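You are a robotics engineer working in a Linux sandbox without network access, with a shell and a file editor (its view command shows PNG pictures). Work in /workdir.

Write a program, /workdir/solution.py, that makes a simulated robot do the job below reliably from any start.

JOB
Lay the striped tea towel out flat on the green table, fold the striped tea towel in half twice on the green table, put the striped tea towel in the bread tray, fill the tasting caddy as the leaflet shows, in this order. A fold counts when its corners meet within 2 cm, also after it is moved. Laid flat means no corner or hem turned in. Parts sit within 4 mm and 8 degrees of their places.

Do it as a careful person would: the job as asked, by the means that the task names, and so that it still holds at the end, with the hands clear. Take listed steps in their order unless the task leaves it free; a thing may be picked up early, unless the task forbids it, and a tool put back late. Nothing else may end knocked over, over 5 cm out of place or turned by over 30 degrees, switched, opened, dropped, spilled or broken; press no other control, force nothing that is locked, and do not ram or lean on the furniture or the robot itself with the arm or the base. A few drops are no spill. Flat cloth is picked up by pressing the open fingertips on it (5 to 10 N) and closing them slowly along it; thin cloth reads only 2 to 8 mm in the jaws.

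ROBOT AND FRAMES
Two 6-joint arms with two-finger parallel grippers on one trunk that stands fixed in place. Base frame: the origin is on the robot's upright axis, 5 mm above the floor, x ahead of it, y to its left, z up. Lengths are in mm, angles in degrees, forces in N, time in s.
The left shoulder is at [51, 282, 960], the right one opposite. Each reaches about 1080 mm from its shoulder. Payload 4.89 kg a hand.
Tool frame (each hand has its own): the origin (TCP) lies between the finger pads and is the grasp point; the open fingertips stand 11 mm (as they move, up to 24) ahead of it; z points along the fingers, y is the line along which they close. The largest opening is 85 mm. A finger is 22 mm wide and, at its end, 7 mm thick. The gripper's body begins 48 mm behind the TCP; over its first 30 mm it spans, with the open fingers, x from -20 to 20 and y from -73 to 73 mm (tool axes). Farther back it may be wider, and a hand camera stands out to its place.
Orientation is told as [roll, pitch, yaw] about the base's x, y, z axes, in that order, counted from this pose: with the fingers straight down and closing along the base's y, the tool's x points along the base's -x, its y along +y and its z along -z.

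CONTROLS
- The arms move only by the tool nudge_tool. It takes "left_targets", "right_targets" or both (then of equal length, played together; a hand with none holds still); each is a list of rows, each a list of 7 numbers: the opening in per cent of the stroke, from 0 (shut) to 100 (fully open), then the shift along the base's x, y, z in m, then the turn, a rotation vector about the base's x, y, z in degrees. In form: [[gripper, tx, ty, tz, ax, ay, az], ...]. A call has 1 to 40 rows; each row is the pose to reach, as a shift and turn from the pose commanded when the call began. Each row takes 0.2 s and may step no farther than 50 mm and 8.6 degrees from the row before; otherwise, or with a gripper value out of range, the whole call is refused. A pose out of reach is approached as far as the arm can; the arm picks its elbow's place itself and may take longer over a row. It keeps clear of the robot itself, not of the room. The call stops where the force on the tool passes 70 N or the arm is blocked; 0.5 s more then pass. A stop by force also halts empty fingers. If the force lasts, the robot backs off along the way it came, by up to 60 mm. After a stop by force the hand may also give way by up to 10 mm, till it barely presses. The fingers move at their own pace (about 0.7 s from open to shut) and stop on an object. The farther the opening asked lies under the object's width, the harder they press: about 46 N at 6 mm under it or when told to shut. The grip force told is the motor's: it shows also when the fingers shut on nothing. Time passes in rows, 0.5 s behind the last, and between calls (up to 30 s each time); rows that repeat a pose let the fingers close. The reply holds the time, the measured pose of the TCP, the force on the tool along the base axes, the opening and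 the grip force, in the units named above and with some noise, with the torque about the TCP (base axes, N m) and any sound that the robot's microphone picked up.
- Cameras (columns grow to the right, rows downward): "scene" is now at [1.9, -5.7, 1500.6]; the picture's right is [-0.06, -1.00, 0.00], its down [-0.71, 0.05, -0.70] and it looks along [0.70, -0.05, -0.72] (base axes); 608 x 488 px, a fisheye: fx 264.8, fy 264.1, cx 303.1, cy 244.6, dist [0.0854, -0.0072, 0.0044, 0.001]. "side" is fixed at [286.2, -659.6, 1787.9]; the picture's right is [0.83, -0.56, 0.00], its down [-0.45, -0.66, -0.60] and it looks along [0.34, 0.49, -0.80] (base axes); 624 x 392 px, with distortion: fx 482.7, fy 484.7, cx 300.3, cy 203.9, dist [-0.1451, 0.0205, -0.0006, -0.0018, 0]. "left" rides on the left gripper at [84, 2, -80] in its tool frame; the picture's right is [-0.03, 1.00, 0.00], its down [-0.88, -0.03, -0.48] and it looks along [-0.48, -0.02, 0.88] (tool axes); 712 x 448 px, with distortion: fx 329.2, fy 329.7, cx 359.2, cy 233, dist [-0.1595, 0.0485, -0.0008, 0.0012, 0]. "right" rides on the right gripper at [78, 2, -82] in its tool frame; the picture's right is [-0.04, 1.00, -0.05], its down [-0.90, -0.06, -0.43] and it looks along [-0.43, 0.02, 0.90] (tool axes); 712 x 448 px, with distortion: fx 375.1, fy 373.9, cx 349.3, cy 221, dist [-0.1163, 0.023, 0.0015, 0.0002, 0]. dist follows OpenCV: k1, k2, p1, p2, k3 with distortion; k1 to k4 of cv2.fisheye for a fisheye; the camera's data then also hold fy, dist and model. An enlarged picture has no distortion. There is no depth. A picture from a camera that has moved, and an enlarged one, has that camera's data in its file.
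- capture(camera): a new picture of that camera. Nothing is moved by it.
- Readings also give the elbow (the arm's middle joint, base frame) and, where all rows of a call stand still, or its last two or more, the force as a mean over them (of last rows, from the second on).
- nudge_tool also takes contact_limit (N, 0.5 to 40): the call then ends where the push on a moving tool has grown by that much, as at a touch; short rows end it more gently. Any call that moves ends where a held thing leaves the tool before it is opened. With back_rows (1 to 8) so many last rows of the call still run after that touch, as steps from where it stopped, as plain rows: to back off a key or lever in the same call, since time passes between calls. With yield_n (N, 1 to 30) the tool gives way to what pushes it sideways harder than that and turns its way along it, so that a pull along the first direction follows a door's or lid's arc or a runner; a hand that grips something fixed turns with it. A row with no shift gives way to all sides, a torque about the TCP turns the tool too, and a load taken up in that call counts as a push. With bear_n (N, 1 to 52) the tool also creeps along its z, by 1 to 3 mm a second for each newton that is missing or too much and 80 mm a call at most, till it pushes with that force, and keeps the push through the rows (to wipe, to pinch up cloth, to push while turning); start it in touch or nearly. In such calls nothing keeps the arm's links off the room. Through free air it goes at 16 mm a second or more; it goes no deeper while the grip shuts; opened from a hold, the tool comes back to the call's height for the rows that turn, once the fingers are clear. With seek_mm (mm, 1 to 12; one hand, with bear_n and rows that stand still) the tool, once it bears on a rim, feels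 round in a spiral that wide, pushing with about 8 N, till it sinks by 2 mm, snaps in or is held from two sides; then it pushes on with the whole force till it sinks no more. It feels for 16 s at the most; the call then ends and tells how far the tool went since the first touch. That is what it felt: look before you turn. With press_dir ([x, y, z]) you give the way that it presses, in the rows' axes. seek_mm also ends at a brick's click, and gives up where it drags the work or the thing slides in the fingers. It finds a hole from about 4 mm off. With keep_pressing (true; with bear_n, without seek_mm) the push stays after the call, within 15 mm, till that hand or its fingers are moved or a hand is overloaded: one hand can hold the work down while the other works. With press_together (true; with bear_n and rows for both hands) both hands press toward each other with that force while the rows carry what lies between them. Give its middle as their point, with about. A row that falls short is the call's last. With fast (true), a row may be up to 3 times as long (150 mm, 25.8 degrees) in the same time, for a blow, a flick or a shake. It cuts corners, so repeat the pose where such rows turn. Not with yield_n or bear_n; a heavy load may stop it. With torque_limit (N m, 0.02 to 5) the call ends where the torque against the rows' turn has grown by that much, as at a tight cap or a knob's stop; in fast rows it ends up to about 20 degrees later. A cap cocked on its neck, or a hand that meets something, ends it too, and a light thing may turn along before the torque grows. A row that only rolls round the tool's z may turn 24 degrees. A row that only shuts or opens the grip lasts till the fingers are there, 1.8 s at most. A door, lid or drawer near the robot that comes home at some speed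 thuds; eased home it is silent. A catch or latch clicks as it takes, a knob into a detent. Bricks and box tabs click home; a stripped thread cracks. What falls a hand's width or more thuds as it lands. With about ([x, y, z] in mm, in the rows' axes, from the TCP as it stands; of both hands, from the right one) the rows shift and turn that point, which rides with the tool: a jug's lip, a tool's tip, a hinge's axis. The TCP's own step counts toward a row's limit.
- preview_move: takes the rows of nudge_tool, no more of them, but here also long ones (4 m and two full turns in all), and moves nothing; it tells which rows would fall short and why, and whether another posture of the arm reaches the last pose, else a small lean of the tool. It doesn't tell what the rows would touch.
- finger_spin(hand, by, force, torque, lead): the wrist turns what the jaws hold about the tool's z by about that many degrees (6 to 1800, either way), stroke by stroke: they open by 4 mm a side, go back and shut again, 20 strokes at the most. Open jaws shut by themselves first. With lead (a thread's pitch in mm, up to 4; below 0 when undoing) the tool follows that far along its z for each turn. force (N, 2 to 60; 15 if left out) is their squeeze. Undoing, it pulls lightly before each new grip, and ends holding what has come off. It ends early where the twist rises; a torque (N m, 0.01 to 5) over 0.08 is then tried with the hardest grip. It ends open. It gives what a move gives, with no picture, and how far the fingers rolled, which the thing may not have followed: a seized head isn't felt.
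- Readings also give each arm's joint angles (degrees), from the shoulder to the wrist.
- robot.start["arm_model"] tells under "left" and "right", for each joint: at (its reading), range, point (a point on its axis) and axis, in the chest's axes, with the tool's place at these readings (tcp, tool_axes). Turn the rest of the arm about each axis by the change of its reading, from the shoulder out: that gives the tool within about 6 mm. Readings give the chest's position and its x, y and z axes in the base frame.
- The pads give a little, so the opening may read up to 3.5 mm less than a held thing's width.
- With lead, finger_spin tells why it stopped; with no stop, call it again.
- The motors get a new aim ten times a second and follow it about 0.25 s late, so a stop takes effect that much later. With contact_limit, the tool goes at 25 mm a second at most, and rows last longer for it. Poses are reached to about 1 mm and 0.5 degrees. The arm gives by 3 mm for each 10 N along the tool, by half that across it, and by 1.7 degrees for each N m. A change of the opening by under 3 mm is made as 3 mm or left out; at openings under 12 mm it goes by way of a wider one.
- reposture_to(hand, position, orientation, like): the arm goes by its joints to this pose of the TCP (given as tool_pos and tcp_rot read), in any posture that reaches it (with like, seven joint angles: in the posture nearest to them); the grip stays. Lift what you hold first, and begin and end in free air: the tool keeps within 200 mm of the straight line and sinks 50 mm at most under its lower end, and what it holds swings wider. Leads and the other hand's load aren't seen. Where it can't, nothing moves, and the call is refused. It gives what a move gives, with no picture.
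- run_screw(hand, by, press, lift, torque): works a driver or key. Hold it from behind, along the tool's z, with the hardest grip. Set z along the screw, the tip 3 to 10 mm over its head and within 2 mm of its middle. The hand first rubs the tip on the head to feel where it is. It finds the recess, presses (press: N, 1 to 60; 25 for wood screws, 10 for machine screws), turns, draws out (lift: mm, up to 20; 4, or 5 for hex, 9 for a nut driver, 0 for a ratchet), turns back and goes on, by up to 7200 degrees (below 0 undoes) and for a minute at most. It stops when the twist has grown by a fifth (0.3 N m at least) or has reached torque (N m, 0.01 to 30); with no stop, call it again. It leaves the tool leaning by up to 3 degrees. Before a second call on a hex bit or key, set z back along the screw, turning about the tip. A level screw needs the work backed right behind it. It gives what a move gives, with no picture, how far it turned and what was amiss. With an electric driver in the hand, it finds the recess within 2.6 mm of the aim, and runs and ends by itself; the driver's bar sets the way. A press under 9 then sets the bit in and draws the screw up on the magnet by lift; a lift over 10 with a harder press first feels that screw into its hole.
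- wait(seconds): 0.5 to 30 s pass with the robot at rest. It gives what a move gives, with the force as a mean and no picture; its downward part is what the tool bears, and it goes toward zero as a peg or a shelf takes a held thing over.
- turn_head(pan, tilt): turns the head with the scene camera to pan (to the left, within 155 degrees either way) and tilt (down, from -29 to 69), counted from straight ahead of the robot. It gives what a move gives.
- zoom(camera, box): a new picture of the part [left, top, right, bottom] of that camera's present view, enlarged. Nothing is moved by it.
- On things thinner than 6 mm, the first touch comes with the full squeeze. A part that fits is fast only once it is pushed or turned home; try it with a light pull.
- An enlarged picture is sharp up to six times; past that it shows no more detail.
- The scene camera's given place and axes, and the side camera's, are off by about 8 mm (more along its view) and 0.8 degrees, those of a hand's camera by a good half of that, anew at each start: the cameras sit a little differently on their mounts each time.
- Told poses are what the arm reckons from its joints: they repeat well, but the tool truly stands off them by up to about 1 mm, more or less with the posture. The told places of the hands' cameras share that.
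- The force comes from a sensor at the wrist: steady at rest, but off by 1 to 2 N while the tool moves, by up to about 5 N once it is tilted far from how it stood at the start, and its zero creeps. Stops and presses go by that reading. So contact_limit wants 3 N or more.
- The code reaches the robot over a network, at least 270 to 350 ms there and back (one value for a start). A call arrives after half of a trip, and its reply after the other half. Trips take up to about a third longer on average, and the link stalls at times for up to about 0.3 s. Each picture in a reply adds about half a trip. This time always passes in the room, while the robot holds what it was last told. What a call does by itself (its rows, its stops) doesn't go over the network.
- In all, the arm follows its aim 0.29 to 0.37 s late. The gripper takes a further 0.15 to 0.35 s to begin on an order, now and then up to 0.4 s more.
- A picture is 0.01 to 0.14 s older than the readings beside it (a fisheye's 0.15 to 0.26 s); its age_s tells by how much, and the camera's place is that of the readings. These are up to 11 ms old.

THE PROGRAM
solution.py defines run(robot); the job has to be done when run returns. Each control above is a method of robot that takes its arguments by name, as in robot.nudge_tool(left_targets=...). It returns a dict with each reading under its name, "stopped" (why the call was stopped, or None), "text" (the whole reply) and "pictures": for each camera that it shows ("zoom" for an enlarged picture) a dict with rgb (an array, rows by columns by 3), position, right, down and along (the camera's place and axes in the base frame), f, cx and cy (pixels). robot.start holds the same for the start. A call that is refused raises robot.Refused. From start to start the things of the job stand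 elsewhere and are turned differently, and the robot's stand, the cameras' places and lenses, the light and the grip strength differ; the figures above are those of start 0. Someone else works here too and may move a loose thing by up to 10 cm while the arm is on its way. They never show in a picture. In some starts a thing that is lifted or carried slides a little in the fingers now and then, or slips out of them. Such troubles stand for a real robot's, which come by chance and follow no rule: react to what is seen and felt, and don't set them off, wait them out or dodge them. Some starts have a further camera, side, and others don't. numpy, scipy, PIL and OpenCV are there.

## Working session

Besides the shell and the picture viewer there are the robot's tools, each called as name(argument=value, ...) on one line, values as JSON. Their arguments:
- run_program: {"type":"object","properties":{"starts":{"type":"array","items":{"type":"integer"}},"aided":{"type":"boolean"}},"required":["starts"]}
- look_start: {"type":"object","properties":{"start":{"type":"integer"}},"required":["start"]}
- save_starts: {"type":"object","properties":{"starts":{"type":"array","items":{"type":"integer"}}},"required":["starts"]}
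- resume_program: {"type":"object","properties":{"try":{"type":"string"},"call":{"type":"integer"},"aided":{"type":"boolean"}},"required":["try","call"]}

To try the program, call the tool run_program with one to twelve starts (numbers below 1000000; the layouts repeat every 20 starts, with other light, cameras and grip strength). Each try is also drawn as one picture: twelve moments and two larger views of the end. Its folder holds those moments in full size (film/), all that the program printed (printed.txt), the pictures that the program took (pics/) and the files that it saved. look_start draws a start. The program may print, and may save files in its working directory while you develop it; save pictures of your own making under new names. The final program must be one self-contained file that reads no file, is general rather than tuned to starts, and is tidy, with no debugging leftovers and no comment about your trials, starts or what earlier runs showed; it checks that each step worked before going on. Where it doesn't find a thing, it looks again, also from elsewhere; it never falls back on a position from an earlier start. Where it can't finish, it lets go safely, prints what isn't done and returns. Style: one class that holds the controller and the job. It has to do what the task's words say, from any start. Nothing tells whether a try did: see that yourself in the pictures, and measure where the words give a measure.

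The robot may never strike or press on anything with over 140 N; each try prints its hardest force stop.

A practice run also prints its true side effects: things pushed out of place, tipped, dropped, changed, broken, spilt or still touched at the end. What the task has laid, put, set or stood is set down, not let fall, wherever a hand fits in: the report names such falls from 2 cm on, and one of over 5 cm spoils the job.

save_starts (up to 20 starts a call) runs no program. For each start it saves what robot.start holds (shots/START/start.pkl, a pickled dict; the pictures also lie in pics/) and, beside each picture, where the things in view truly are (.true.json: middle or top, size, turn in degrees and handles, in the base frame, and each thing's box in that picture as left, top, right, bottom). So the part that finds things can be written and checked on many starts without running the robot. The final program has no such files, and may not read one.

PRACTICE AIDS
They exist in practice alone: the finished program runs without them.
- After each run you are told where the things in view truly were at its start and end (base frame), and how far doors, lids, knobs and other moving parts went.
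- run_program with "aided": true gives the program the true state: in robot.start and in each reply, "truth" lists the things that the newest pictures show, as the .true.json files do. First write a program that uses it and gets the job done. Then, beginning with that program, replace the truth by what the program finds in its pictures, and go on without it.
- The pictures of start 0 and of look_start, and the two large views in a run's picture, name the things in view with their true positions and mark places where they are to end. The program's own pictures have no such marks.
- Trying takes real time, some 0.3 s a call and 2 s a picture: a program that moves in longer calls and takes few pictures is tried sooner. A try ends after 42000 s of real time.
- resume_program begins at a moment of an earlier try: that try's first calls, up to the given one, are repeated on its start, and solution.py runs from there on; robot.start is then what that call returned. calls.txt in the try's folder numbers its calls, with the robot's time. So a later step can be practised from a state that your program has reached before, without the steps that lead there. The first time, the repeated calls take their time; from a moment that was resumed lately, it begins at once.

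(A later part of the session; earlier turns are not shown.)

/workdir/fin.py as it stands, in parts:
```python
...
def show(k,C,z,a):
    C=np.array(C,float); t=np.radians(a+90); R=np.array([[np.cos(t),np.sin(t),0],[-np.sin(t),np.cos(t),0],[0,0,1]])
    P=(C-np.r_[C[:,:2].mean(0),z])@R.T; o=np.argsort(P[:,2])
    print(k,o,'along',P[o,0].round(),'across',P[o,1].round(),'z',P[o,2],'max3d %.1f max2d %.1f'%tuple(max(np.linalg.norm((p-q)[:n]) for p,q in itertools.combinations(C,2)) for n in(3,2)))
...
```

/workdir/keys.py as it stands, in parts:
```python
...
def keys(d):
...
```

```bash
cd /workdir && cat src/s_fold.py
```

```text
    # ------------------------------------------------------------ folding

    def halve(self, towel):
        """Lift the towel by its middle line, so that the halves hang together, and draw them onto the table."""
        corners = self.spread_corners(towel)
        crease = unit(corners[0] + corners[3] - corners[1] - corners[2])
        holds = self.plan_pinch([(hem_point(towel, corners.mean(axis=0), way) - 22 * way, bearing(-way))
                                 for way in (crease, -crease)], strict=3)
        if not holds:
            return
        self.hover(holds)
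        if self.bare_cells([self.look("left")], cloth_points(towel, 8)[None, ::20], NAP)[0].mean() > 0.05:
            return
        lacking = holds
        for attempt in range(3):
            self.pinch(lacking, PINCH + 5 * attempt)
            self.debug("pinched", [self.gap(hand) for hand in HANDS])
            lacking = {hand: holds[hand] for hand in holds if not self.has_cloth(hand) or self.gap(hand) < 0.9}
            if not lacking:
                break
        left, right = holds["left"][:2], holds["right"][:2]
        middle, spin = (left + right) / 2, wrap(self.ahead + 90 - bearing(left - right))
        hang, before, back = dist(corners[0], corners[3]) / 2, self.spot(-45, self.bed), -heading(self.ahead)
        up = [(middle + share * (before - middle), hang + 50, share * spin, 0 * back) for share in np.linspace(0, 1, 5)]
        down = [(self.spot(depth, self.bed), height, spin, lean * back)
                for depth, height, lean in ((40, 45, 16), (hang, 22, 40), (hang + 30, 4, 40))]
        if (len(self.holders()) == 2 and self.carry_line(holds, up[0], speed=80, settle=1) and self.debug("up") is None
                and self.carry_line(holds, *up[1:], (before, 70, spin, 0 * back), speed=110, settle=2)
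                and self.carry_line(holds, *down, speed=90, settle=1)):
            self.let_go(HANDS, 22.0)
        self.put_down()

    def quarter_turn(self, towel, spin):
        """Turn the folded towel, which lies crossways, where it has the most room; tell how it lies then."""
        room = self.room_map(self.relief(self.parts))[0]
        goal = max((self.spot(160, self.bed + aside) for aside in sorted(range(-40, 41, 5), key=abs)),
                   key=lambda place: min(room[self.cell_of(place)], 200))
        for _ in range(3):
            corners = self.corners_of(towel)
            depth, width = side_lengths(corners).mean(axis=1)
            if depth > width:
                break
            angle = bearing(corners[0] + corners[3] - corners[1] - corners[2]) - 90
            spots = np.outer([1, -1], [np.copysign(depth / 2 - 28, spin), 76])
            strokes = [placed(spots, corners.mean(axis=0), angle),
                       *(placed(spots, goal, turned) for turned in np.linspace(angle, self.ahead + spin, 6))]
            self.rub(dict(zip(HANDS, np.swapaxes(strokes, 0, 1))), self.ahead + spin - angle)
            towel = self.see_towel(130.0)
        return towel

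    def take_end(self, towel, grips, overhang):
        """Slide the near end of the folded towel over the table's edge and grip all its layers.

        Each hand grips at a share of that end, counted from the left. Tell where the near and the far
        corners then lie on the table, the left ones first.
        """
        lengths = side_lengths(self.corners_of(towel))[0]
        for attempt in range(7):
            corners = self.on_table(self.corners_of(towel))
            fars = corners[[3, 2]]
            nears = np.array([far + length * unit(near - far) for near, far, length in zip(corners, fars, lengths)])
            near, far = nears.mean(axis=0), fars.mean(axis=0)
            self.debug("ends", nears.ravel(), fars.ravel())
            if max(abs(near[0] + overhang), abs(bearing(far - near))) > 3 + attempt:
                self.slide_towel(self.spot(*(near + far) / 2), self.ahead + bearing(far - near),
                                 self.spot(lengths.mean() / 2 - overhang, self.bed), -bearing(far - near))
            elif self.take_overhang({hand: np.interp(share, [0, 1], nears[:, 1]) for hand, share in grips.items()}):
                self.debug("pinched", [self.gap(hand) for hand in grips])
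                return nears, fars
            else:
                self.let_go(grips)
            towel = self.see_towel(130.0)
        raise Trouble("the folded towel could not be gripped")

    def hem_shift(self, view, left, right):
        """How far beyond its former corners a view shows the left part of the far hem."""
        along = unit(right - left)
        bare = self.bare_cells([view], left + grid((-15, 10), (30, 60)) @ [across(along), along], NAP)[0]
        return max(np.median(np.argmax(bare, axis=1)) - 15, 0)

    def turn_over(self, towel):
        """Take the near end of the once folded towel and lay it, in a slack arc, on the far end."""
        tracks, ends, ahead = {}, {}, heading(self.ahead)
        nears, fars = self.take_end(towel, {"left": 0.12, "right": 0.88}, OVERHANG)
        aside = (fars - nears)[:, 1] @ [0.7, 0.3] + 5
        for hand, near, far in zip(HANDS, nears[:, 0], fars[:, 0]):
            start = self.hold(hand)
            depth, left = self.on_table(start)
            ends[hand] = np.r_[self.spot(far - (depth - near), left + aside), 9, start[3], -EDGE_LEAN * ahead]
            tracks[hand] = [raised(start + share * (ends[hand] - start), rise * (far - near))
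                            for share, rise in ((0.15, 0.17), (0.5, 0.35), (0.85, 0.17))]
        self.lead(tracks, speed=70, settle=1)
        slid = self.hem_shift(self.look("left"), *(self.spot(*far) for far in fars))
        self.debug("aloft", slid)
        self.lead({hand: [end + [*slid * ahead, 0, 0, 0, 0]] for hand, end in ends.items()}, speed=70, settle=1)
        self.debug("down", [self.gap(hand) for hand in HANDS])
        self.let_go(HANDS, 22.0)

    def misfit(self, towel, depth, width):
        """By how much the folded towel's outline is off the size that it has where its edges meet."""
        excess = np.sort(cv2.minAreaRect(outline(towel["mask"]))[1]) - [depth, width]
        self.debug("folded", excess, depth, width)
        return abs(excess).max()

    def hem_falls_short(self, towel):
        """Whether the upper half's hem shows as a line on the halved towel, well behind the lower half's."""
        left, right = self.corners_of(towel)[:2]
        along = unit(right - left)
        strip = at(left + grid((5, 5), (48, dist(left, right) - 5)) @ [across(along), along], self.floor + NAP)
        images, seen = zip(*(sample(view, strip) for view in towel["views"]))
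        edges = [abs(cv2.Sobel(shades(image)[..., 0], cv2.CV_32F, 1, 0) / 4).clip(0, 0.2) for image in images]
        edge = np.average(edges, axis=0, weights=[shrink(part, 3) + 1e-3 for part in seen])
        edge = np.pad(edge - ndimage.median_filter(edge, (1, 15)), ((0, 0), (20, 0)))
        rows = np.arange(len(edge))
        clarity = max(edge[rows, np.rint(np.linspace(*ends, len(rows))).astype(int) + 15].mean()
                      for ends in itertools.product(range(-14, 42), repeat=2) if max(ends) > 12)
        self.debug("top hem", 1000 * clarity)
        return clarity > 0.037

    def fold_twice(self, towel, tolerance):
        """Halve the towel's length, then its width; tell how it lies then, or None if its edges do not meet."""
        length = (side_lengths(self.spread_corners(towel)).max(axis=1) * [1, TOWEL_SHAPE]).max()
        width = length / TOWEL_SHAPE
        for _ in range(3):
            self.halve(towel)
            towel = self.draw_clear(self.see_towel(130.0))
            if not self.is_spread(towel, 1.2):
                break
        if self.misfit(towel, length / 2, width) > tolerance or self.hem_falls_short(towel):
            return None
        self.turn_over(self.quarter_turn(towel, -90))
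        towel = self.see_towel(130.0)
        return None if self.misfit(towel, width / 2, length / 2) > tolerance else towel

    # ------------------------------------------------------------ into the tray

    def follow_tray(self, view):
        """Find the tray again by its rim, whatever lies in it; tell whether it has moved."""
        signs = np.ones(self.top.shape, np.float32)
        for height in (TRAY_FLOOR, TRAY_HEIGHT):
            image, seen = sample(view, at(self.cells, self.floor + height))
            tint = shades(image) - view["table"]
            signs = np.minimum(signs, seen * (is_wood(tint).astype(np.float32) - is_table(tint)))
        middle, angle, *sides = self.tray
        near, fits = np.linalg.norm(self.cells - middle, axis=-1) < 120, []
        for spin in range(-30, 31, 2):
            shape = np.all(2 * abs(placed(grid((-200, -200), (201, 201), CELL), 0.0, -angle - spin)) < sides, axis=-1)
            match = near * cv2.filter2D(signs, -1, 2.0 * shape - grow(shape, 5) - shrink(shape, 5))
            fits.append((match.max(), spin, self.cells[np.unravel_index(match.argmax(), match.shape)]))
        clarity, spin, place = max(fits)
        self.debug("rim", clarity, spin, place - middle)
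        moved = clarity > 1200 and max(dist(place, middle), 2 * abs(spin)) > 10
        if moved:
            self.tray = (place, angle + spin, *sides)
        return moved

    def put_in_tray(self, towel):
        """Let the folded towel hang beyond the tray and draw it in over the far rim; tell whether it lies inside."""
        nears, fars = self.take_end(self.quarter_turn(towel, 90), {"left": PACKET_GRIP}, OVERHANG + 4)
        self.debug("taken")
        holds, length, way = {"left": self.hold("left")}, (fars - nears)[:, 0].mean(), heading(self.ahead)
        hang, aside, spin = length - OVERHANG, (0.5 - PACKET_GRIP) * dist(*nears), 0.0
        for _ in range(3):
            start = self.hold("left")[:2]
            self.carry_line(holds, (start + 60 * way, 100, spin, EDGE_LEAN * way),
                            (start + 100 * way, hang + 60, spin, 25 * way), speed=80, settle=1)
            for _ in range(3):
                middle, angle, room, _ = self.tray
                spin = wrap(angle - self.ahead, 180)
                way = heading(self.ahead + spin)
                rim = middle + (room / 2 - 5) * way + aside * across(way)
                end = min(room - 50, (room + length) / 2 - 19)
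                self.carry_line(holds, (rim + 45 * way, hang + 60, spin, 25 * way), speed=100, settle=2)
                self.travel({"right": self.vantage("right", middle, self.ahead + 90, 400, -15, 46)}, settle=1)
                if not self.follow_tray(self.look("right")):
                    break
            inward = [(rim - inside * way, height, spin, EDGE_LEAN * way)
                      for inside, height in ((0.25 * hang, 0.8 * hang), (0.7 * hang, 85), (end - 15, 55), (end, 22))]
            kept = (self.has_cloth("left")
                    and self.carry_line(holds, (rim + 45 * way, hang + 4, spin, 25 * way), speed=100, settle=1)
                    and self.carry_line(holds, *inward, speed=70, settle=1))
            if not kept or not self.follow_tray(self.look("right")):
                break
        self.let_go(["left"], 18.0)
        return self.lies_in_tray(length)

    def cloth_by_tray(self):
        """Look down on the tray; tell the map's cells under the largest piece of cloth in or around it."""
        middle = self.tray[0]
        self.swing("left", self.vantage("left", middle, self.outward("left", middle), 400, 12, 12), settle=1)
        view = self.look("left")
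        self.follow_tray(view)
        image, seen = sample(view, at(self.cells, self.floor + TRAY_FLOOR + NAP))
        tint = shades(image) - view["table"]
        near = self.top & ~grow(self.leaflet > 0, 8) & (np.linalg.norm(self.cells - middle, axis=-1) < 330)
        white = seen & near & ~is_wood(tint) & ~is_table(tint)
        return next(iter(blobs(shrink(grow(shrink(white, 2), 7), 5), 300)), np.zeros_like(white))

    def lies_in_tray(self, length):
        """Whether an oblong of cloth of this length shows inside the tray's rim."""
        cloth = self.cloth_by_tray()
        if not cloth.any():
            return False
        seen = CELL * max(cv2.minAreaRect(outline(cloth))[1])
        inside = shrink(self.covers(*self.tray), 2)[cloth].mean()
        self.debug("tray", seen - length, inside)
        return abs(seen - length) < 30 and CELL ** 2 * cloth.sum() > 0.5 * length ** 2 and inside > 0.97

    def fetch_back(self):
        """Pinch up the towel if it lies in or around the tray, and lay it on the bed."""
        for attempt in range(3):
            depth = ndimage.distance_transform_edt(self.cloth_by_tray())
            places = self.cells[depth > 3][np.argsort(-depth[depth > 3])]
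            plans = (self.plan_pinch([(place, self.ahead + 60 * attempt)], ["left"]) for place in places[::40][:15])
            holds = next(filter(None, plans), None)
            if not holds:
                return
            self.hover(holds)
            if self.pinch(holds, PINCH + 10):
                self.facing["left"] = holds["left"][3] - self.ahead
                self.lead({"left": [raised(holds["left"], 350)]}, speed=120)
                self.put_down()
                return
            self.let_go(holds)

    # ------------------------------------------------------------ the caddy

    def see_caddy(self):
        """Look down on the caddy, note where it and the parts stand, and tell the view."""
        for yaw, height in ((0, 310), (40, 340), (-40, 360), (70, 380)):
            middle = self.caddy[:2]
            self.swing("right", self.vantage("right", middle, self.outward("right", middle) + yaw, height, 10), settle=2)
            view = self.look("right")
            fit, clarity = fit_caddy(view, self.floor, self.caddy)
            self.debug("caddy", fit - self.caddy, clarity)
            if clarity < CADDY_CLARITY or dist(fit[:2], middle) > 3:
                fit = next(iter(self.caddies([view], middle - 230, middle + 230)), None)
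            if fit is not None:
                self.caddy = fit
                self.note_parts([view], middle - 260, middle + 260)
                for part in self.parts:
                    if part["foot"]:
                        self.centre(part, view)
                return view
        raise Trouble("the caddy was not found")

    def fill_caddy(self):
        """Stand the pots in the row away from the labels, then each jar by the label of its colour."""
        view = self.see_caddy()
        (*_, facing, _), kinds = read_labels(view, self.floor, self.caddy)
        searches = 0
        for _ in range(18):
            sockets = placed(SOCKETS * self.caddy[3], self.caddy[:2], facing + wrap(self.caddy[2] - facing, 180))
            loose, empty = self.parts, []
            for kind, socket in zip(kinds, sockets):
                others = [p for p in loose if p["kind"] != kind or p["fallen"] or dist(p["place"], socket) > 3.5]
                if len(others) == len(loose):
                    empty.append((kind, socket))
                loose = others
            self.debug("fill", kinds, [min(dist(p["place"], s) for s in sockets) for p in self.parts])
            if not empty:
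                return
            kind, socket = empty[0]
            part = min((p for p in loose if p["kind"] == kind), key=lambda p: dist(p["place"], socket), default=None)
            searches = searches + 1 if part is None else 0
            if searches > 3:
                raise Trouble(f"a {kind} part was not found")
            if self.stand_up() or part is None or not self.carry_part(part, socket, SOCKET_FLOOR * self.scale):
                self.see_things()
            self.see_caddy()
        raise Trouble("not all the parts sit in the caddy")

    # ------------------------------------------------------------ the job

    def stow_towel(self):
        """Lay the towel flat, fold it twice and put it in the tray, beginning again where a step fails."""
        for attempt, tolerance in enumerate((12, 12, 13, 14, 15, 17)):
            if self.done == 2:
                self.fetch_back()
            self.done = 0
            towel = self.lay_flat(folded=attempt > 0)
            self.done = 1
            towel = self.fold_twice(towel, tolerance)
            if towel:
                self.done = 2
                if self.put_in_tray(towel):
                    self.done = 3
                    return
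        raise Trouble("the towel does not come to lie as it should")

    def withdraw(self):
        """Set down what is held and take both hands clear."""
        self.put_down()
        for hand in HANDS:
            if self.holds_part(hand):
                self.lower_part(hand)
        self.travel({hand: self.rest(hand) for hand in HANDS})

    def work(self):
        """Do the whole job, or say what is left of it."""
        try:
            self.survey()
            self.make_room()
            self.stow_towel()
            self.fill_caddy()
        except Exception as trouble:
            print(f"Stopped, since {trouble}. Not done: {'; '.join(STEPS[self.done:])}.")
        finally:
            self.withdraw()
```

```bash
cd /workdir && cat > keys2.py <<'EOF'
import sys,os,cv2,numpy as np
from keys import keys
rows=[]
for r in sys.argv[1:]:
    d='runs/'+r
    row=[]
    for f,(x0,x1) in zip(keys(d),((120,590),(90,620),(170,520),(220,500),(200,520),(190,520))):
        im=cv2.imread(f)[20:350,x0:x1].copy()
        cv2.putText(im,d.split('start')[1]+':'+os.path.basename(f)[:-4],(4,20),0,0.7,(0,255,255),2)
        row.append(im)
    rows.append(np.hstack(row))
im=np.vstack(rows)
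cv2.imwrite('v/a.png',cv2.resize(im,None,fx=0.8,fy=0.8,interpolation=cv2.INTER_AREA))
EOF
python3 keys2.py 083_start126 083_start130 083_start132 083_start133; python3 -c "
from fin import show
show(126,[[639.0, 388.0, 748.0], [641.0, 389.0, 743.0], [639.0, 391.0, 745.0], [641.0, 387.0, 746.0]],742,-92)
show(130,[[792.0, 375.0, 745.0], [790.0, 367.0, 757.0], [793.0, 377.0, 748.0], [791.0, 373.0, 746.0]],743,-99)
show(132,[[688.0, 476.0, 745.0], [681.0, 468.0, 759.0], [681.0, 476.0, 752.0], [685.0, 472.0, 749.0]],745,-97)
show(133,[[724.0, 412.0, 754.0], [713.0, 396.0, 763.0], [724.0, 410.0, 762.0], [721.0, 402.0, 759.0]],753,-109)
"; ls runs/083_start133/pics/*.png | xargs -n1 basename | tr '\n' ' '
```

```text
126 [1 2 3 0] along [ 1. -1.  1. -1.] across [ 0.  2. -2. -1.] z [1. 3. 4. 6.] max3d 5.5 max2d 4.5
130 [0 3 2 1] along [ 0. -0.  1. -1.] across [ 2. -0.  4. -6.] z [ 2.  3.  5. 14.] max3d 14.6 max2d 10.4
132 [0 3 2 1] along [ 4.  1. -3. -2.] across [ 3. -1.  3. -5.] z [ 0.  4.  7. 14.] max3d 17.6 max2d 10.6
133 [0 3 2 1] along [ 1.  1.  2. -4.] across [  8.  -3.   6. -11.] z [ 1.  6.  9. 10.] max3d 21.4 max2d 19.4
000_left.png 000_right.png 000_scene.png 000_side.png 003_scene.png 004_zoom.png 006_left.png 008_right.png 011_left.png 012_right.png 014_left.png 016_right.png 019_left.png 020_right.png 023_left.png 024_right.png 027_left.png 028_right.png 048_left.png 049_right.png 053_right.png 056_right.png 067_right.png 069_right.png 080_right.png 083_right.png 094_left.png 095_right.png 097_left.png 098_right.png 101_left.png 102_right.png 104_left.png 105_right.png 124_left.png 146_right.png 166_left.png 170_left.png 171_right.png 178_left.png 179_right.png 186_left.png 187_right.png 189_left.png 199_left.png 200_right.png 207_left.png 208_right.png 216_left.png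 217_right.png 225_left.png 230_left.png 231_right.png 238_left.png 239_right.png 246_left.png 247_right.png 257_right.png 260_right.png 266_left.png 269_right.png 271_right.png 273_right.png 277_right.png 284_right.png 286_right.png 288_right.png 292_right.png 298_right.png 300_right.png 303_right.png 307_right.png 313_right.png 315_right.png 317_right.png 322_right.png 328_right.png 330_right.png 332_right.png 336_right.png 342_right.png 345_right.png 347_right.png 351_right.png 357_right.png 
```

View /workdir/v/a.png

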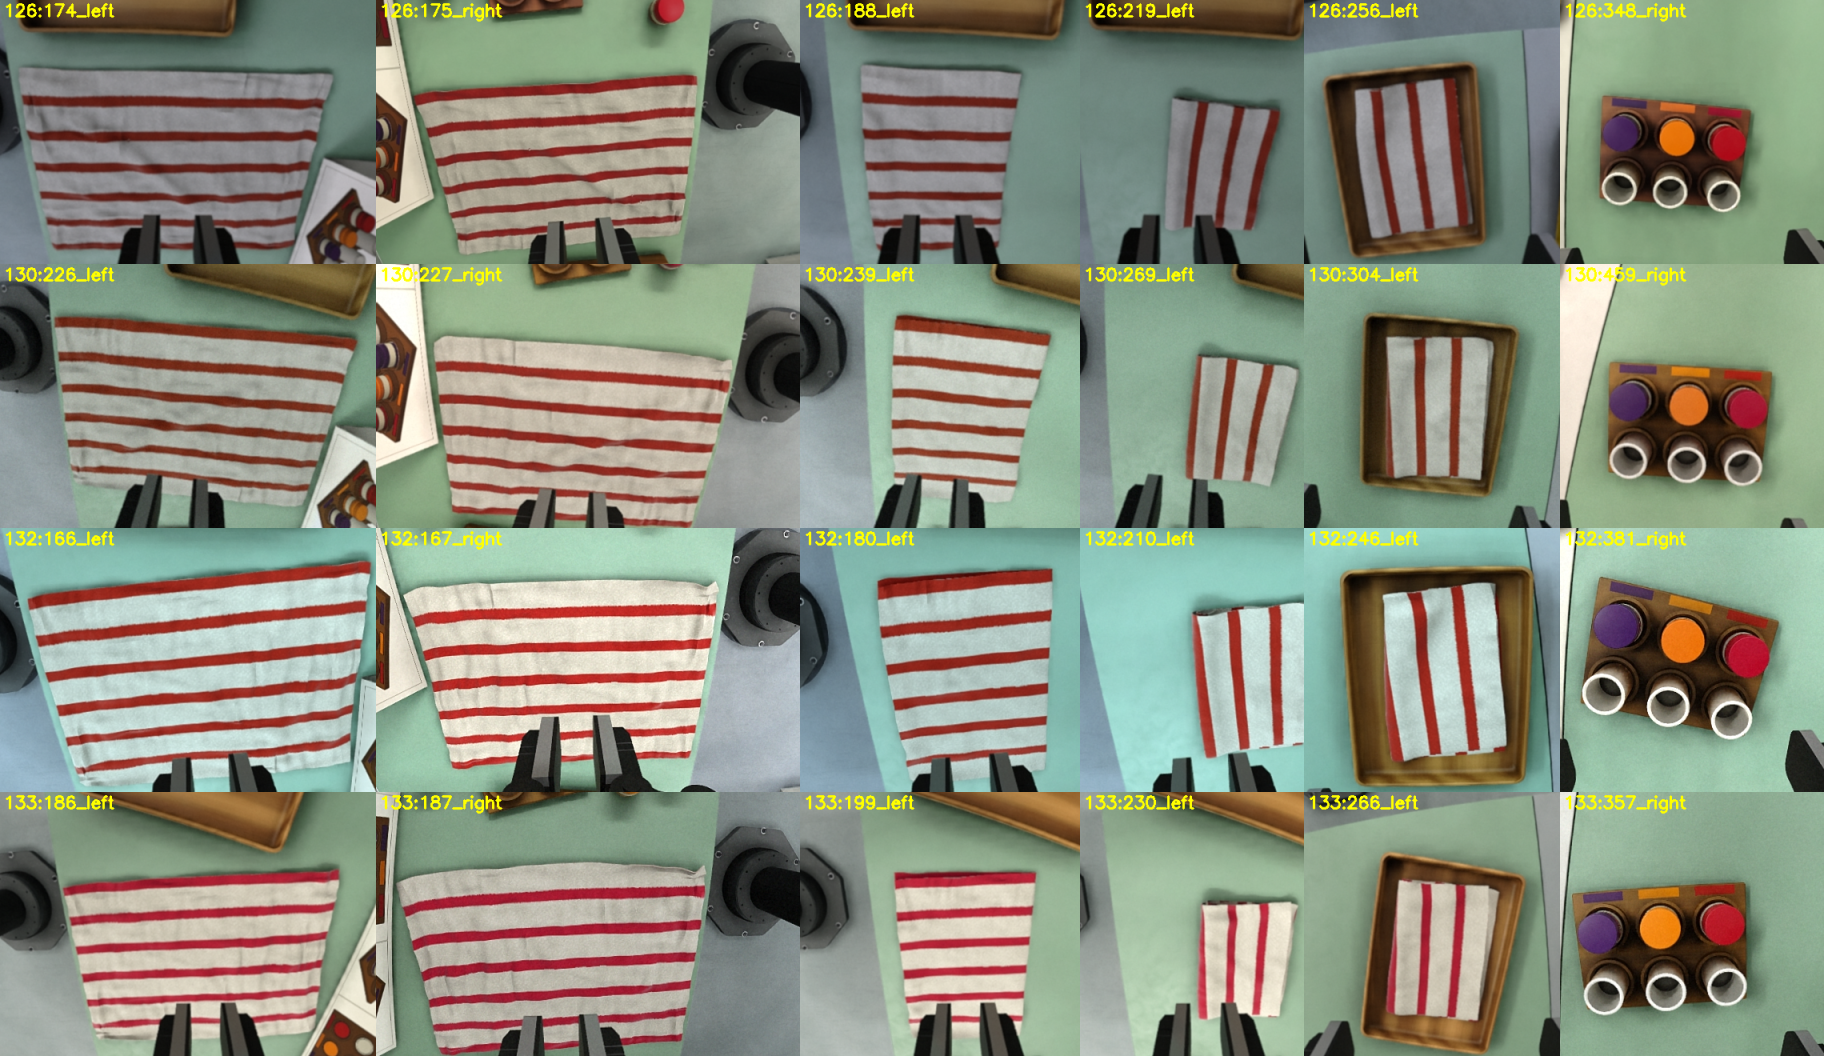

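```bash
cd /workdir && python3 - <<'EOF'
import cv2,numpy as np
d='runs/083_start133/pics/'
def crop(f,x,y,r=60,s=4):
    im=cv2.imread(d+f); im=cv2.copyMakeBorder(im,r,r,r,r,0)[y:y+2*r,x:x+2*r]
    im=cv2.resize(im,None,fx=s,fy=s,interpolation=cv2.INTER_CUBIC); cv2.putText(im,f,(4,20),0,0.7,(0,255,255),2); return im
a=np.hstack([crop('187_right.png',490,120),crop('266_left.png',420,145),crop('230_left.png',470,170)])
ims=[cv2.resize(cv2.imread(d+f),(480,302),interpolation=cv2.INTER_AREA) for f in ('171_right.png','179_right.png','200_right.png','208_right.png','217_right.png','231_right.png','238_left.png','239_right.png','246_left.png')]
cv2.imwrite('v/a.png',np.vstack([a,np.hstack(ims[:3]),np.hstack(ims[3:6]),np.hstack(ims[6:])]))
EOF
cat src/r_towel.py
```

```text
    # ------------------------------------------------------------ making room

    def lane(self):
        """How far to the left the caddy ends, and the tray begins and ends."""
        left = self.on_table(self.cells)[..., 1]
        return left[self.under_caddy()].max(), left[self.covers(*self.tray)].min(), left[self.covers(*self.tray)].max()

    def plan_bed(self):
        """Choose the strip of table between tray and caddy on which the towel is to lie: its middle and depth."""
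        caddy, tray, _ = self.lane()
        self.bed = max((tray + caddy) / 2, caddy + TOWEL_WIDTH / 2 + np.clip(tray - caddy - TOWEL_WIDTH - 30, 30, 90))
        depth, left = np.moveaxis(self.on_table(self.cells), -1, 0)
        strip = (abs(left - self.bed) < TOWEL_WIDTH / 2 + 5) & (depth > 100)
        self.bed_depth = depth[strip & ((self.leaflet > 0) | ~self.top)].min()

    def shift_tray(self):
        """Where the bed is too narrow, draw the tray a little to the left by its rim; tell whether that was done."""
        caddy, tray, end = self.lane()
        shift = min(TOWEL_WIDTH + 80 - (tray - caddy), self.breadth / 2 + 5 - end, self.tray_leeway)
        if shift < 10:
            return False
        middle, angle, *sides = self.tray
        way, axes = heading(self.ahead + 90), attitude(self.ahead)
        rim = middle + way / np.max(2 * abs(placed(way, 0.0, -angle)) / sides)
        self.swing("left", self.fingertips(rim - 55 * way, 130, axes, 0.0), settle=1)
        if not self.things_moved([self.look("left")]):
            self.tray_leeway -= shift
            if self.move({"left": [self.fingertips(rim - 55 * way, height, axes, 0.0) for height in (45, 16)]}):
                self.move({"left": [self.fingertips(rim + (shift - back) * way, 16, axes, 0.0) for back in (24, 24, 34)]},
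                          speed=50)
        return True

    def clear_bed(self, towel):
        """Set aside the parts that stand where the towel is to be spread; tell whether there were any."""
        heap = np.zeros(self.top.shape)
        heap[self.cell_of(cloth_points(towel, 12))] = 45
        depth, left = np.moveaxis(self.on_table(self.cells), -1, 0)
        usable = (shrink(self.top, 36 / CELL) & (left < self.bed)
                  & (np.linalg.norm(self.cells - self.arm["right"]["base"][:2], axis=-1) < 900))
        moved = False
        if self.stand_up(heap):
            return True
        for part in sorted(self.parts, key=lambda p: abs(self.on_table(p["place"])[1] - self.bed)):
            aside = abs(left - self.bed) - TOWEL_WIDTH / 2 - (95 if part["kind"] == "pot" else 70)
            room = self.room_map(np.maximum(self.relief(self.others(part)), heap))[0]
            merit = np.where(usable & (room > 34), np.minimum(room, 48) - 0.01 * room + np.minimum(aside, 15), -1e3)
            goal = np.unravel_index((merit + 0.02 * np.minimum(depth, 110)).argmax(), merit.shape)
            now = aside[self.cell_of(part["place"])]
            if now < 0 and merit[goal] > -500 and aside[goal] > now + 14:
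                moved = True
                if not self.carry_part(part, self.cells[goal], extra=heap):
                    break
        return moved

    def make_room(self):
        """Move aside what leaves the towel too little room, and look at the things again after that."""
        for _ in range(6):
            self.plan_bed()
            if not (self.shift_tray() or self.clear_bed(self.read_towel(self.bed_views()))):
                return
            self.see_things()

    # ------------------------------------------------------------ seeing the towel

    def bed_views(self, depth=210.0):
        """Look down on the bed from both its sides."""
        middle = self.spot(depth, self.bed)
        self.travel({hand: (*self.vantage(hand, middle, self.ahead - SIDE[hand] * 90, 390, 0, 26)[:2], 14.0)
                     for hand in HANDS}, settle=2)
        return [self.look(hand) for hand in HANDS]

    def read_towel(self, views):
        """The towel as 1 mm maps of its cloth, its stripes and their parallax, and the tips of its outline."""
        low = self.spot(240, self.bed) - 330
        points = grid(low, low + 659.5)
        bare, covered = self.bare_cells(views, points, NAP)
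        free = (self.top & ~grow(self.relief(self.parts) > 0, 1))[self.cell_of(points)]
        images, seen = zip(*(sample(view, at(points, self.floor + NAP)) for view in views))
        reds = [is_red(shades(image) - view["table"]) for image, view in zip(images, views)]
        red = np.average(reds, axis=0, weights=np.array(seen) + 1e-3)
        pieces = blobs(grow(shrink(covered & ~bare & free, 3), 3), 3000)
        mask = max(pieces, key=lambda piece: red[piece].sum(), default=red < 0)
        mask = ndimage.binary_fill_holes(mask | stripe_hull(mask, red > 0.6, self.on_table(points)[..., 0]))
        red = (red * mask).astype(np.float32)
        return {"low": low, "mask": mask, "red": red, "parallax": (reds[0] ^ reds[-1]) & mask, "views": views,
                "tips": read_tips(mask, red, low) if pieces else []}

    def see_towel(self, depth=210.0):
        """Look at the towel with both hands, and make room again if things have been moved."""
        views = self.bed_views(depth)
        if self.things_moved(views):
            self.see_things()
            self.make_room()
            views = self.bed_views(depth)
        for elsewhere in (100.0, 320.0, None):
            towel = self.read_towel(views)
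            if towel["red"].sum() > 1000:
                return towel
            if elsewhere is None:
                raise Trouble("the towel was not found")
            views = self.bed_views(elsewhere)

    def corners_of(self, towel):
        """The corners of the towel's outline: near left, near right, far right, far left."""
        corners = towel["low"] + quadrangle(towel["mask"])
        return np.array(sorted(corners, key=lambda p: (bearing(p - corners.mean(axis=0)) - self.ahead - 90) % 360))

    def spread_corners(self, towel):
        """The spread towel's corners; those that droop over the table's edge are put where they would lie flat."""
        corners = self.corners_of(towel)
        lengths, widths = side_lengths(corners)
        length = max(*lengths, TOWEL_SHAPE * widths.mean())
        corners[:2] = [far + length * unit(near - far) if self.on_table(near)[0] < 2 else near
                       for near, far in zip(corners, corners[[3, 2]])]
        return corners

    # ------------------------------------------------------------ laying the towel flat

    def abreast(self, hand, depth, height, span, lean=(0.0, 0.0)):
        """The hold of one of two hands that are side by side over the bed; they lean ahead and toward each other."""
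        return np.array([*self.spot(depth, self.bed + SIDE[hand] * span / 2), height, self.ahead + self.facing[hand],
                         *placed([lean[0], -SIDE[hand] * lean[1]], 0.0, self.ahead)])

    def draw(self, *stages, **options):
        """Lead the hands that hold the cloth through stages, as abreast takes them; tell whether they kept it."""
        hands = self.holders()
        if hands:
            self.lead({hand: [self.abreast(hand, *stage) for stage in stages] for hand in hands}, **options)
        return bool(hands) and self.holders() == hands

    def lift_abreast(self, keeper):
        """Lift the towel and bring the hands side by side; the one that kept its hold turns along with the cloth."""
        self.facing[keeper] = SIDE[keeper] * 100
        tracks = {hand: [raised(self.hold(hand), max(120 - self.hold(hand)[2], 0))] for hand in HANDS}
        middle, line = (tracks["left"][0] + tracks["right"][0])[:2] / 2, (tracks["left"][0] - tracks["right"][0])[:2]
        for share, hand in itertools.product(np.linspace(0.25, 1, 4), HANDS):
            span = min(np.linalg.norm(line), WIDEST) - 25
            hold = tracks[hand][0] + share * (self.abreast(hand, 70, HIGH, span, (0, 40)) - tracks[hand][0])
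            hold[:2] = (middle + share * (self.spot(70, self.bed) - middle)
                        + SIDE[hand] * span / 2 * heading(bearing(line) + share * wrap(self.ahead + 90 - bearing(line))))
            tracks[hand].append(hold)
        self.lead(tracks, speed=180, settle=2)

    def stretch(self):
        """Draw the hands apart until the cloth is taut, though not along a whole diagonal; tell their distance."""
        if len(self.holders()) < 2 or not self.draw((70, HIGH, WIDEST, (0, 40)), speed=15, contact_limit=3.5):
            return 0.0
        self.debug("taut", dist(*(self.hold(hand)[:2] for hand in HANDS)) - 8, [self.gap(hand) for hand in HANDS])
        return dist(*(self.hold(hand)[:2] for hand in HANDS)) - 8

    def pull_over_edge(self, span, depth, height):
        """Let the towel hang before the table and draw it on over the edge, which smooths it, up to a depth."""
        return (self.draw(*[(*stage, span, (0, 40)) for stage in ((70, HIGH), (-70, HIGH - 30), (-60, 150))], speed=160)
                and self.draw((30, 110, min(span, 370), (0, 35)), (depth - 30, 70, min(span, 330), (0, 30)),
                              (depth, height, min(span, 300), (0, 25)), speed=120))

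    def trail(self, hand):
        """Let the towel hang from one hand and lower it away from the robot, so that its lowest corner trails."""
        hold, self.facing[hand] = self.hold(hand), -SIDE[hand] * 90
        self.retire(OTHER[hand])
        self.lead({hand: [np.r_[self.spot(77, self.on_table(hold)[1]), raised(hold, 200)[2:]]]}, speed=150)
        return (self.draw((100, 520, 0), (20, 520, -70), speed=160, settle=4) and self.debug("hang") is None
                and self.draw((340, 170, 240, (0, 25)), speed=120))

    def lay_out(self, left, right):
        """Take the near hem by its faces, turn the towel over and draw it on over the table's edge.

        The edge scrapes open the corners that are turned under.
        """
        along, width = unit(left - right), dist(left, right)
        self.rub({hand: [corner - 65 * across(along) - SIDE[hand] * 45 * along,
                         self.spot(65 - OVERHANG + 2, self.bed + SIDE[hand] * (width / 2 - 45))]
                  for hand, corner in zip(HANDS, (left, right))})
        self.debug("over")
        span = max(width - 80, 190)
        up, down = ([(depth, height, span, (lean, 0)) for depth, height, lean in stages] for stages in (
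            [(60, 70, 45), (130, 290, 25), (70, HIGH, 0)],
            [(-70, HIGH - 30, 0), (-50, 90, 0), (40, 45, -16), (290, 35, -35), (300, 8, -35)]))
        if not self.take_overhang({hand: self.bed + SIDE[hand] * span / 2 for hand in HANDS}):
            self.let_go(HANDS)
        elif self.draw(*up, speed=130, settle=3) and self.debug("hang") is None and self.draw(*down, speed=130, settle=1):
            self.let_go(HANDS, 22.0)
        self.put_down()

    def haul_in(self, towel):
        """Draw the towel by its far end onto the table if it hangs over the edge; tell how it lies then."""
        depth, left = self.on_table(cloth_points(towel)).T
        far = np.percentile(depth, 99)
        shift = min(min(self.bed_depth - 6, TOWEL_LENGTH + 20) - far, 140)
        row = left[abs(depth - far + 70) < 10]
        if depth.min() > 3 or shift < 12 or len(row) < 20 * 170:
            return towel
        self.rub({hand: [self.spot(far - 70 + way, row.mean() + SIDE[hand] * 72) for way in (0, shift)] for hand in HANDS})
        return self.see_towel()

    def near_hem(self, towel):
        """The left and the right corner of a short hem that lies open toward the robot, or None."""
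        depth = self.on_table(grid(towel["low"], towel["low"] + 659.5))[..., 0]
        end = towel["mask"] & (depth < depth[towel["mask"]].min(initial=999) + 150)
        if end.sum() < 20000:
            return None
        left, right = self.corners_of({**towel, "mask": blobs(end)[0]})[:2]
        along, inward = unit(right - left), across(unit(right - left))
        outside, inside = (along_line(towel, "mask", left + way * inward, right + way * inward)[1].mean()
                           for way in (-14, 14))
        red = along_line(towel, "red", left + 30 * inward - 8 * along, right + 30 * inward + 8 * along)[1]
        stripes = ndimage.label(ndimage.uniform_filter1d(red, 5) > 0.3)[1]
        self.debug("hem?", dist(left, right), inward @ heading(self.ahead), outside, inside, stripes)
        is_open = (0.8 < dist(left, right) / TOWEL_WIDTH < 1.15 and inward @ heading(self.ahead) > 0.8
                   and outside < 0.08 and inside > 0.75 and 5 <= stripes <= 7)
        return (left, right) if is_open else None

    def tip_slide(self, hand, tip, overhang):
        """The slide that brings a tip over the table's edge, and where along that; None if the hand has no room."""
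        spot = tip["point"] + (overhang + 19) * heading(tip["inward"])
        spin = np.clip(wrap(self.ahead - tip["inward"]), -50, 50)
        left = np.clip(self.on_table(spot)[1], self.bed - 110, self.bed + 110)
        goal = self.spot(-overhang, left) + (overhang + 19) * heading(tip["inward"] + spin)
        other, room = self.balls(OTHER[hand], *self.aim[OTHER[hand]], 0.0), self.room_map(self.relief(self.parts))
        for lean in (0, 8, 16, 24, 32):
            start = np.array([*spot, 0, self.ahead - SIDE[hand] * 90 - spin, *lean * heading(self.outward(hand, spot))])
            poses = [self.waypoint(start + [0, 0, up, turned, 0, 0], 24.0) for up in (2, 130) for turned in (0, spin)]
            if (self.slack(hand, *poses[0][:2]) > 8 and self.clearance(room, self.balls(hand, *poses[0])) > 2
                    and (not self.holders() or min(ball_gap(self.balls(hand, *pose), other) for pose in poses) > 12)):
                return (start, goal, spin, 24.0), left
        return None

    def take_tip(self, choices):
        """Grip, at the table's edge, the first tip of some (hand, tip) that its hand can get at; tell that hand.

        The hand's camera is put on the side of the short hem, so that the wrist can follow that hem later.
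        """
        for hand, tip in choices:
            plan = self.tip_slide(hand, tip, TIP_OVERHANGS[self.misses % len(TIP_OVERHANGS)])
            if plan:
                if not self.holders():
                    self.retire(OTHER[hand])
                facing = np.copysign(90, wrap(tip["inward"] - tip["short"]))
                taken = self.slide(hand, *plan[0]) and self.take_overhang({hand: plan[1]}, facing)
                self.misses = 0 if taken else self.misses + 1
                return hand if taken else None
        return None

    def fetch_corner(self, hand, beside):
        """Let the free hand try for the clearest corner, by choice the one beside the held one.

        Tell whether there is a need for that: there is none where a whole hem lies open.
        """
        held = self.hold(OTHER[hand])[:2]

        def merit(tip):
            if not beside:
                return tip["likeness"] - self.on_table(tip["point"])[0] / 250
            return (tip["likeness"] + 0.2 * unit(held - tip["point"]) @ heading(tip["short"])
                    - min(abs(dist(held, tip["point"]) - 245), 90) / 600)

        for _ in TIP_OVERHANGS:
            over = self.vantage(hand, self.spot(110, self.bed + SIDE[hand] * 30), self.ahead, 390, 0, 10)
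            self.travel({hand: (*over[:2], 24.0)}, settle=2)
            towel = self.read_towel([self.look(hand)])
            if self.near_hem(towel):
                return False
            tips = [tip for tip in sorted(towel["tips"], key=merit, reverse=True)
                    if (held - tip["point"]) @ heading(self.ahead) > 100 and abs(wrap(tip["inward"] - self.ahead)) < 75]
            misses = self.misses
            if not self.holders() or self.take_tip([(hand, tip) for tip in tips]) or self.misses == misses:
                break
        return True

    def put_down(self):
        """Lower whatever cloth is held onto the bed and let it go."""
        holds = {hand: self.hold(hand) for hand in self.holders()}
        if any(hold[2] > 100 or self.on_table(hold)[0] < 0 for hold in holds.values()):
            for hand in set(HANDS) - set(holds):
                self.retire(hand)
            span = min(dist(*(self.hold(hand)[:2] for hand in HANDS)), 200) * (len(holds) - 1)
            self.draw((80, HIGH, span), (300, 20, span), speed=150)
        elif any(hold[2] > 25 for hold in holds.values()):
            self.lead({hand: [raised(hold, 15 - hold[2])] for hand, hold in holds.items()}, speed=100)
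        if holds:
            self.let_go(holds)

    def unfurl(self, towel):
        """Work from any tip to the corners of a short hem, and lay the towel down with the other one in front.

        Hung from one hand, the towel's lowest point is a corner. Spread between two hands, further
        corners hang free. The hand with the fewer layers in it keeps its hold.
        """
        tips = sorted(towel["tips"], key=lambda tip: abs(wrap(tip["inward"] - self.ahead)) / 150 - tip["likeness"])
        misses, drawn_on = self.misses, False
        keeper = self.take_tip([(HANDS[int(self.on_table(tip["point"])[1] < self.bed)], tip) for tip in tips])
        if not keeper and self.misses == misses:
            self.slide_towel(cloth_points(towel).mean(axis=0), self.ahead, self.spot(170, self.bed), 30)
        for _ in range(7):
            if not (keeper and self.has_cloth(keeper) and (drawn_on or self.trail(keeper))
                    and self.fetch_corner(OTHER[keeper], drawn_on) and (drawn_on or len(self.holders()) == 2)):
                break
            drawn_on = len(self.holders()) == 2
            if drawn_on:
                self.lift_abreast(keeper)
                span = self.stretch()
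                wide = span > TOWEL_WIDTH + 15
                depth, height = (300, 60) if wide else (min(self.bed_depth - 35, TOWEL_LENGTH - 10), 15)
                if not span or not self.pull_over_edge(span, depth, height):
                    break
                if self.gap(OTHER[keeper]) < self.gap(keeper) + 0.6:
                    keeper = OTHER[keeper]
                if wide:
                    self.lead({OTHER[keeper]: [self.abreast(OTHER[keeper], 320, 20, 160, (0, 25))]}, speed=100)
                self.let_go([OTHER[keeper]])
        self.put_down()

    def square(self, towel):
        """Centre the spread towel on the bed and tug it along its shorter diagonal until it is smooth and square."""
        for attempt in range(4):
            corners = self.spread_corners(towel)
            off, middle, length = skew(corners), corners.mean(axis=0), side_lengths(corners)[0].max()
            if attempt and abs(off) < 0.8 and self.on_table(corners)[:, 0].max() < self.bed_depth - 3:
                break
            goal = self.spot(min(length / 2 + 20, self.bed_depth - length / 2 - 12), self.bed)
            spin = wrap(self.ahead - bearing(corners[2:].mean(axis=0) - middle) + off / 2)
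            ends = corners[[3, 1] if off < 0 else [0, 2]] - middle
            stretch = min((5 if attempt else 12) + 4 * abs(off), 32)
            self.rub({hand: [middle + end - 70 * unit(end),
                             *(placed(end + (way - 70) * unit(end), goal, spin) for way in (0, stretch / 2))]
                      for hand, end in zip(HANDS, ends)})
            towel = self.see_towel()
        return towel

    def is_spread(self, towel, leeway):
        """Whether the towel lies lengthways, smooth and with all of its size."""
        lengths, widths = side_lengths(self.corners_of(towel))
        bump = cv2.blur(towel["parallax"].astype(np.float32), (15, 95)).max()
        self.debug("spread?", lengths, widths, skew(self.corners_of(towel)), bump, leeway)
        return (min(lengths) > (1 - 0.07 * leeway) * TOWEL_LENGTH and min(widths) > (1 - 0.08 * leeway) * TOWEL_WIDTH
                and abs(sum(lengths) / sum(widths) - TOWEL_SHAPE) < 0.075 * leeway and bump < 0.45 * leeway)

    def curl(self, towel, corner, hem, side):
        """How high the long hem stands next to a corner, by its shift between the two hands' views."""
        strip = grid((-30, 0), (30, 40)) @ [-hem, side] + corner
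        free = (self.top & ~grow(self.relief(self.parts) > 0, 1))[self.cell_of(strip)]
        reaches, valid = [], True
        for view in towel["views"]:
            bare, covered = self.bare_cells([view], strip, NAP)
            reaches.append(np.argmin(free & covered & ~bare, axis=1))
            valid = valid & (reaches[-1] > 5) & bare[np.arange(len(bare)), reaches[-1]]
        return np.percentile(np.ptp(reaches, axis=0)[valid], 88) if valid.sum() > 3 else 0.0

    def corner_fault(self, towel, corner, hem, side):
        """How far a corner is cut off by a flap or curled up, as 1 where that begins to matter.

        The far right corner has to lie flattest: it ends on top of the folded towel, with no weight on it.
        """
        missing = np.linalg.norm(cloth_points(towel) - corner, axis=1).min()
        angle = min((tip["angle"] for tip in towel["tips"] if dist(tip["point"], corner) < 40), default=180)
        on_top = (hem + side) @ heading(self.ahead + 135) > 1
        self.debug("corner", missing, angle, self.curl(towel, corner, hem, side))
        return max((missing + 0.4 * (angle - 95)) / 20, self.curl(towel, corner, hem, side) / (11.5 if on_top else 18.5))

    def open_corners(self, towel, corners):
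        """Stroke those of some (corner, hem, side) outward that do not lie flat; tell how the towel lies then."""
        faulty = [corner for corner in corners if self.corner_fault(towel, *corner) > 1]
        for corner in faulty:
            self.sweep(*corner)
        return self.see_towel() if faulty else towel

    def tug_side(self, towel):
        """Draw the pleats out of a long hem that is shorter than the other; tell how the towel lies then."""
        corners = self.spread_corners(towel)
        lengths = side_lengths(corners)[0]
        if np.ptp(lengths) < 9:
            return towel
        ends = [with_hems(corners)[k] for k in ((3, 0), (1, 2))[lengths.argmin()]]
        self.rub({hand: [corner + 35 * hem + (55 - way) * side for way in (0, min(np.ptp(lengths) / 2 + 3, 14))]
                  for hand, (corner, hem, side) in zip(HANDS, ends)})
        return self.see_towel()

    def lay_flat(self, folded):
        """Spread the towel on the bed and tell how it lies. Curled corners lie flattest with the curl downward."""
        turns, vain = 0, 2 * folded
        for _ in range(20):
            towel = self.draw_clear(self.haul_in(self.see_towel()))
            if self.is_spread(towel, 1.6):
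                squared = self.square(towel)
                towel = self.tug_side(self.open_corners(squared, with_hems(self.corners_of(squared))))
                if towel is not squared:
                    towel = self.square(towel)
                leeway, vain = 1 + 0.1 * max(turns - 2, 0), 0
                faults = [self.corner_fault(towel, *corner) for corner in with_hems(self.corners_of(towel))]
                whole = turns > 0 or towel["mask"].sum() > 0.96 * TOWEL_LENGTH ** 2 / TOWEL_SHAPE
                if whole and self.is_spread(towel, leeway) and max(faults) < leeway:
                    return towel
                turns += 1
            elif self.near_hem(towel):
                left, right = self.near_hem(towel)
                corners = np.array([left, right, right + across(right - left), left + across(right - left)])
                towel = self.open_corners(towel, with_hems(corners)[:2])
            hem = self.near_hem(towel)
            if hem and vain < 2:
                self.lay_out(*hem)
                vain += 1
            else:
                self.unfurl(towel)
                vain = 0
        raise Trouble("the towel does not lie flat")

    def debug(self, *a):
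        pass

    def draw_clear(self, towel):
        """Slide the spread towel to the bed's middle if it touches the caddy or a part; tell how it lies then."""
        points = cloth_points(towel)
        things = grow((self.relief(self.parts, tray=False) > 0) & (self.leaflet == 0), 3)
        if not things[self.cell_of(points)].any() or not self.near_hem(towel):
            return towel
        depth, left = self.on_table(points.mean(axis=0))
        self.slide_towel(self.spot(depth, left + 70), self.ahead, self.spot(depth, max(self.bed, left + 20) + 70), 0)
        return self.see_towel()
```

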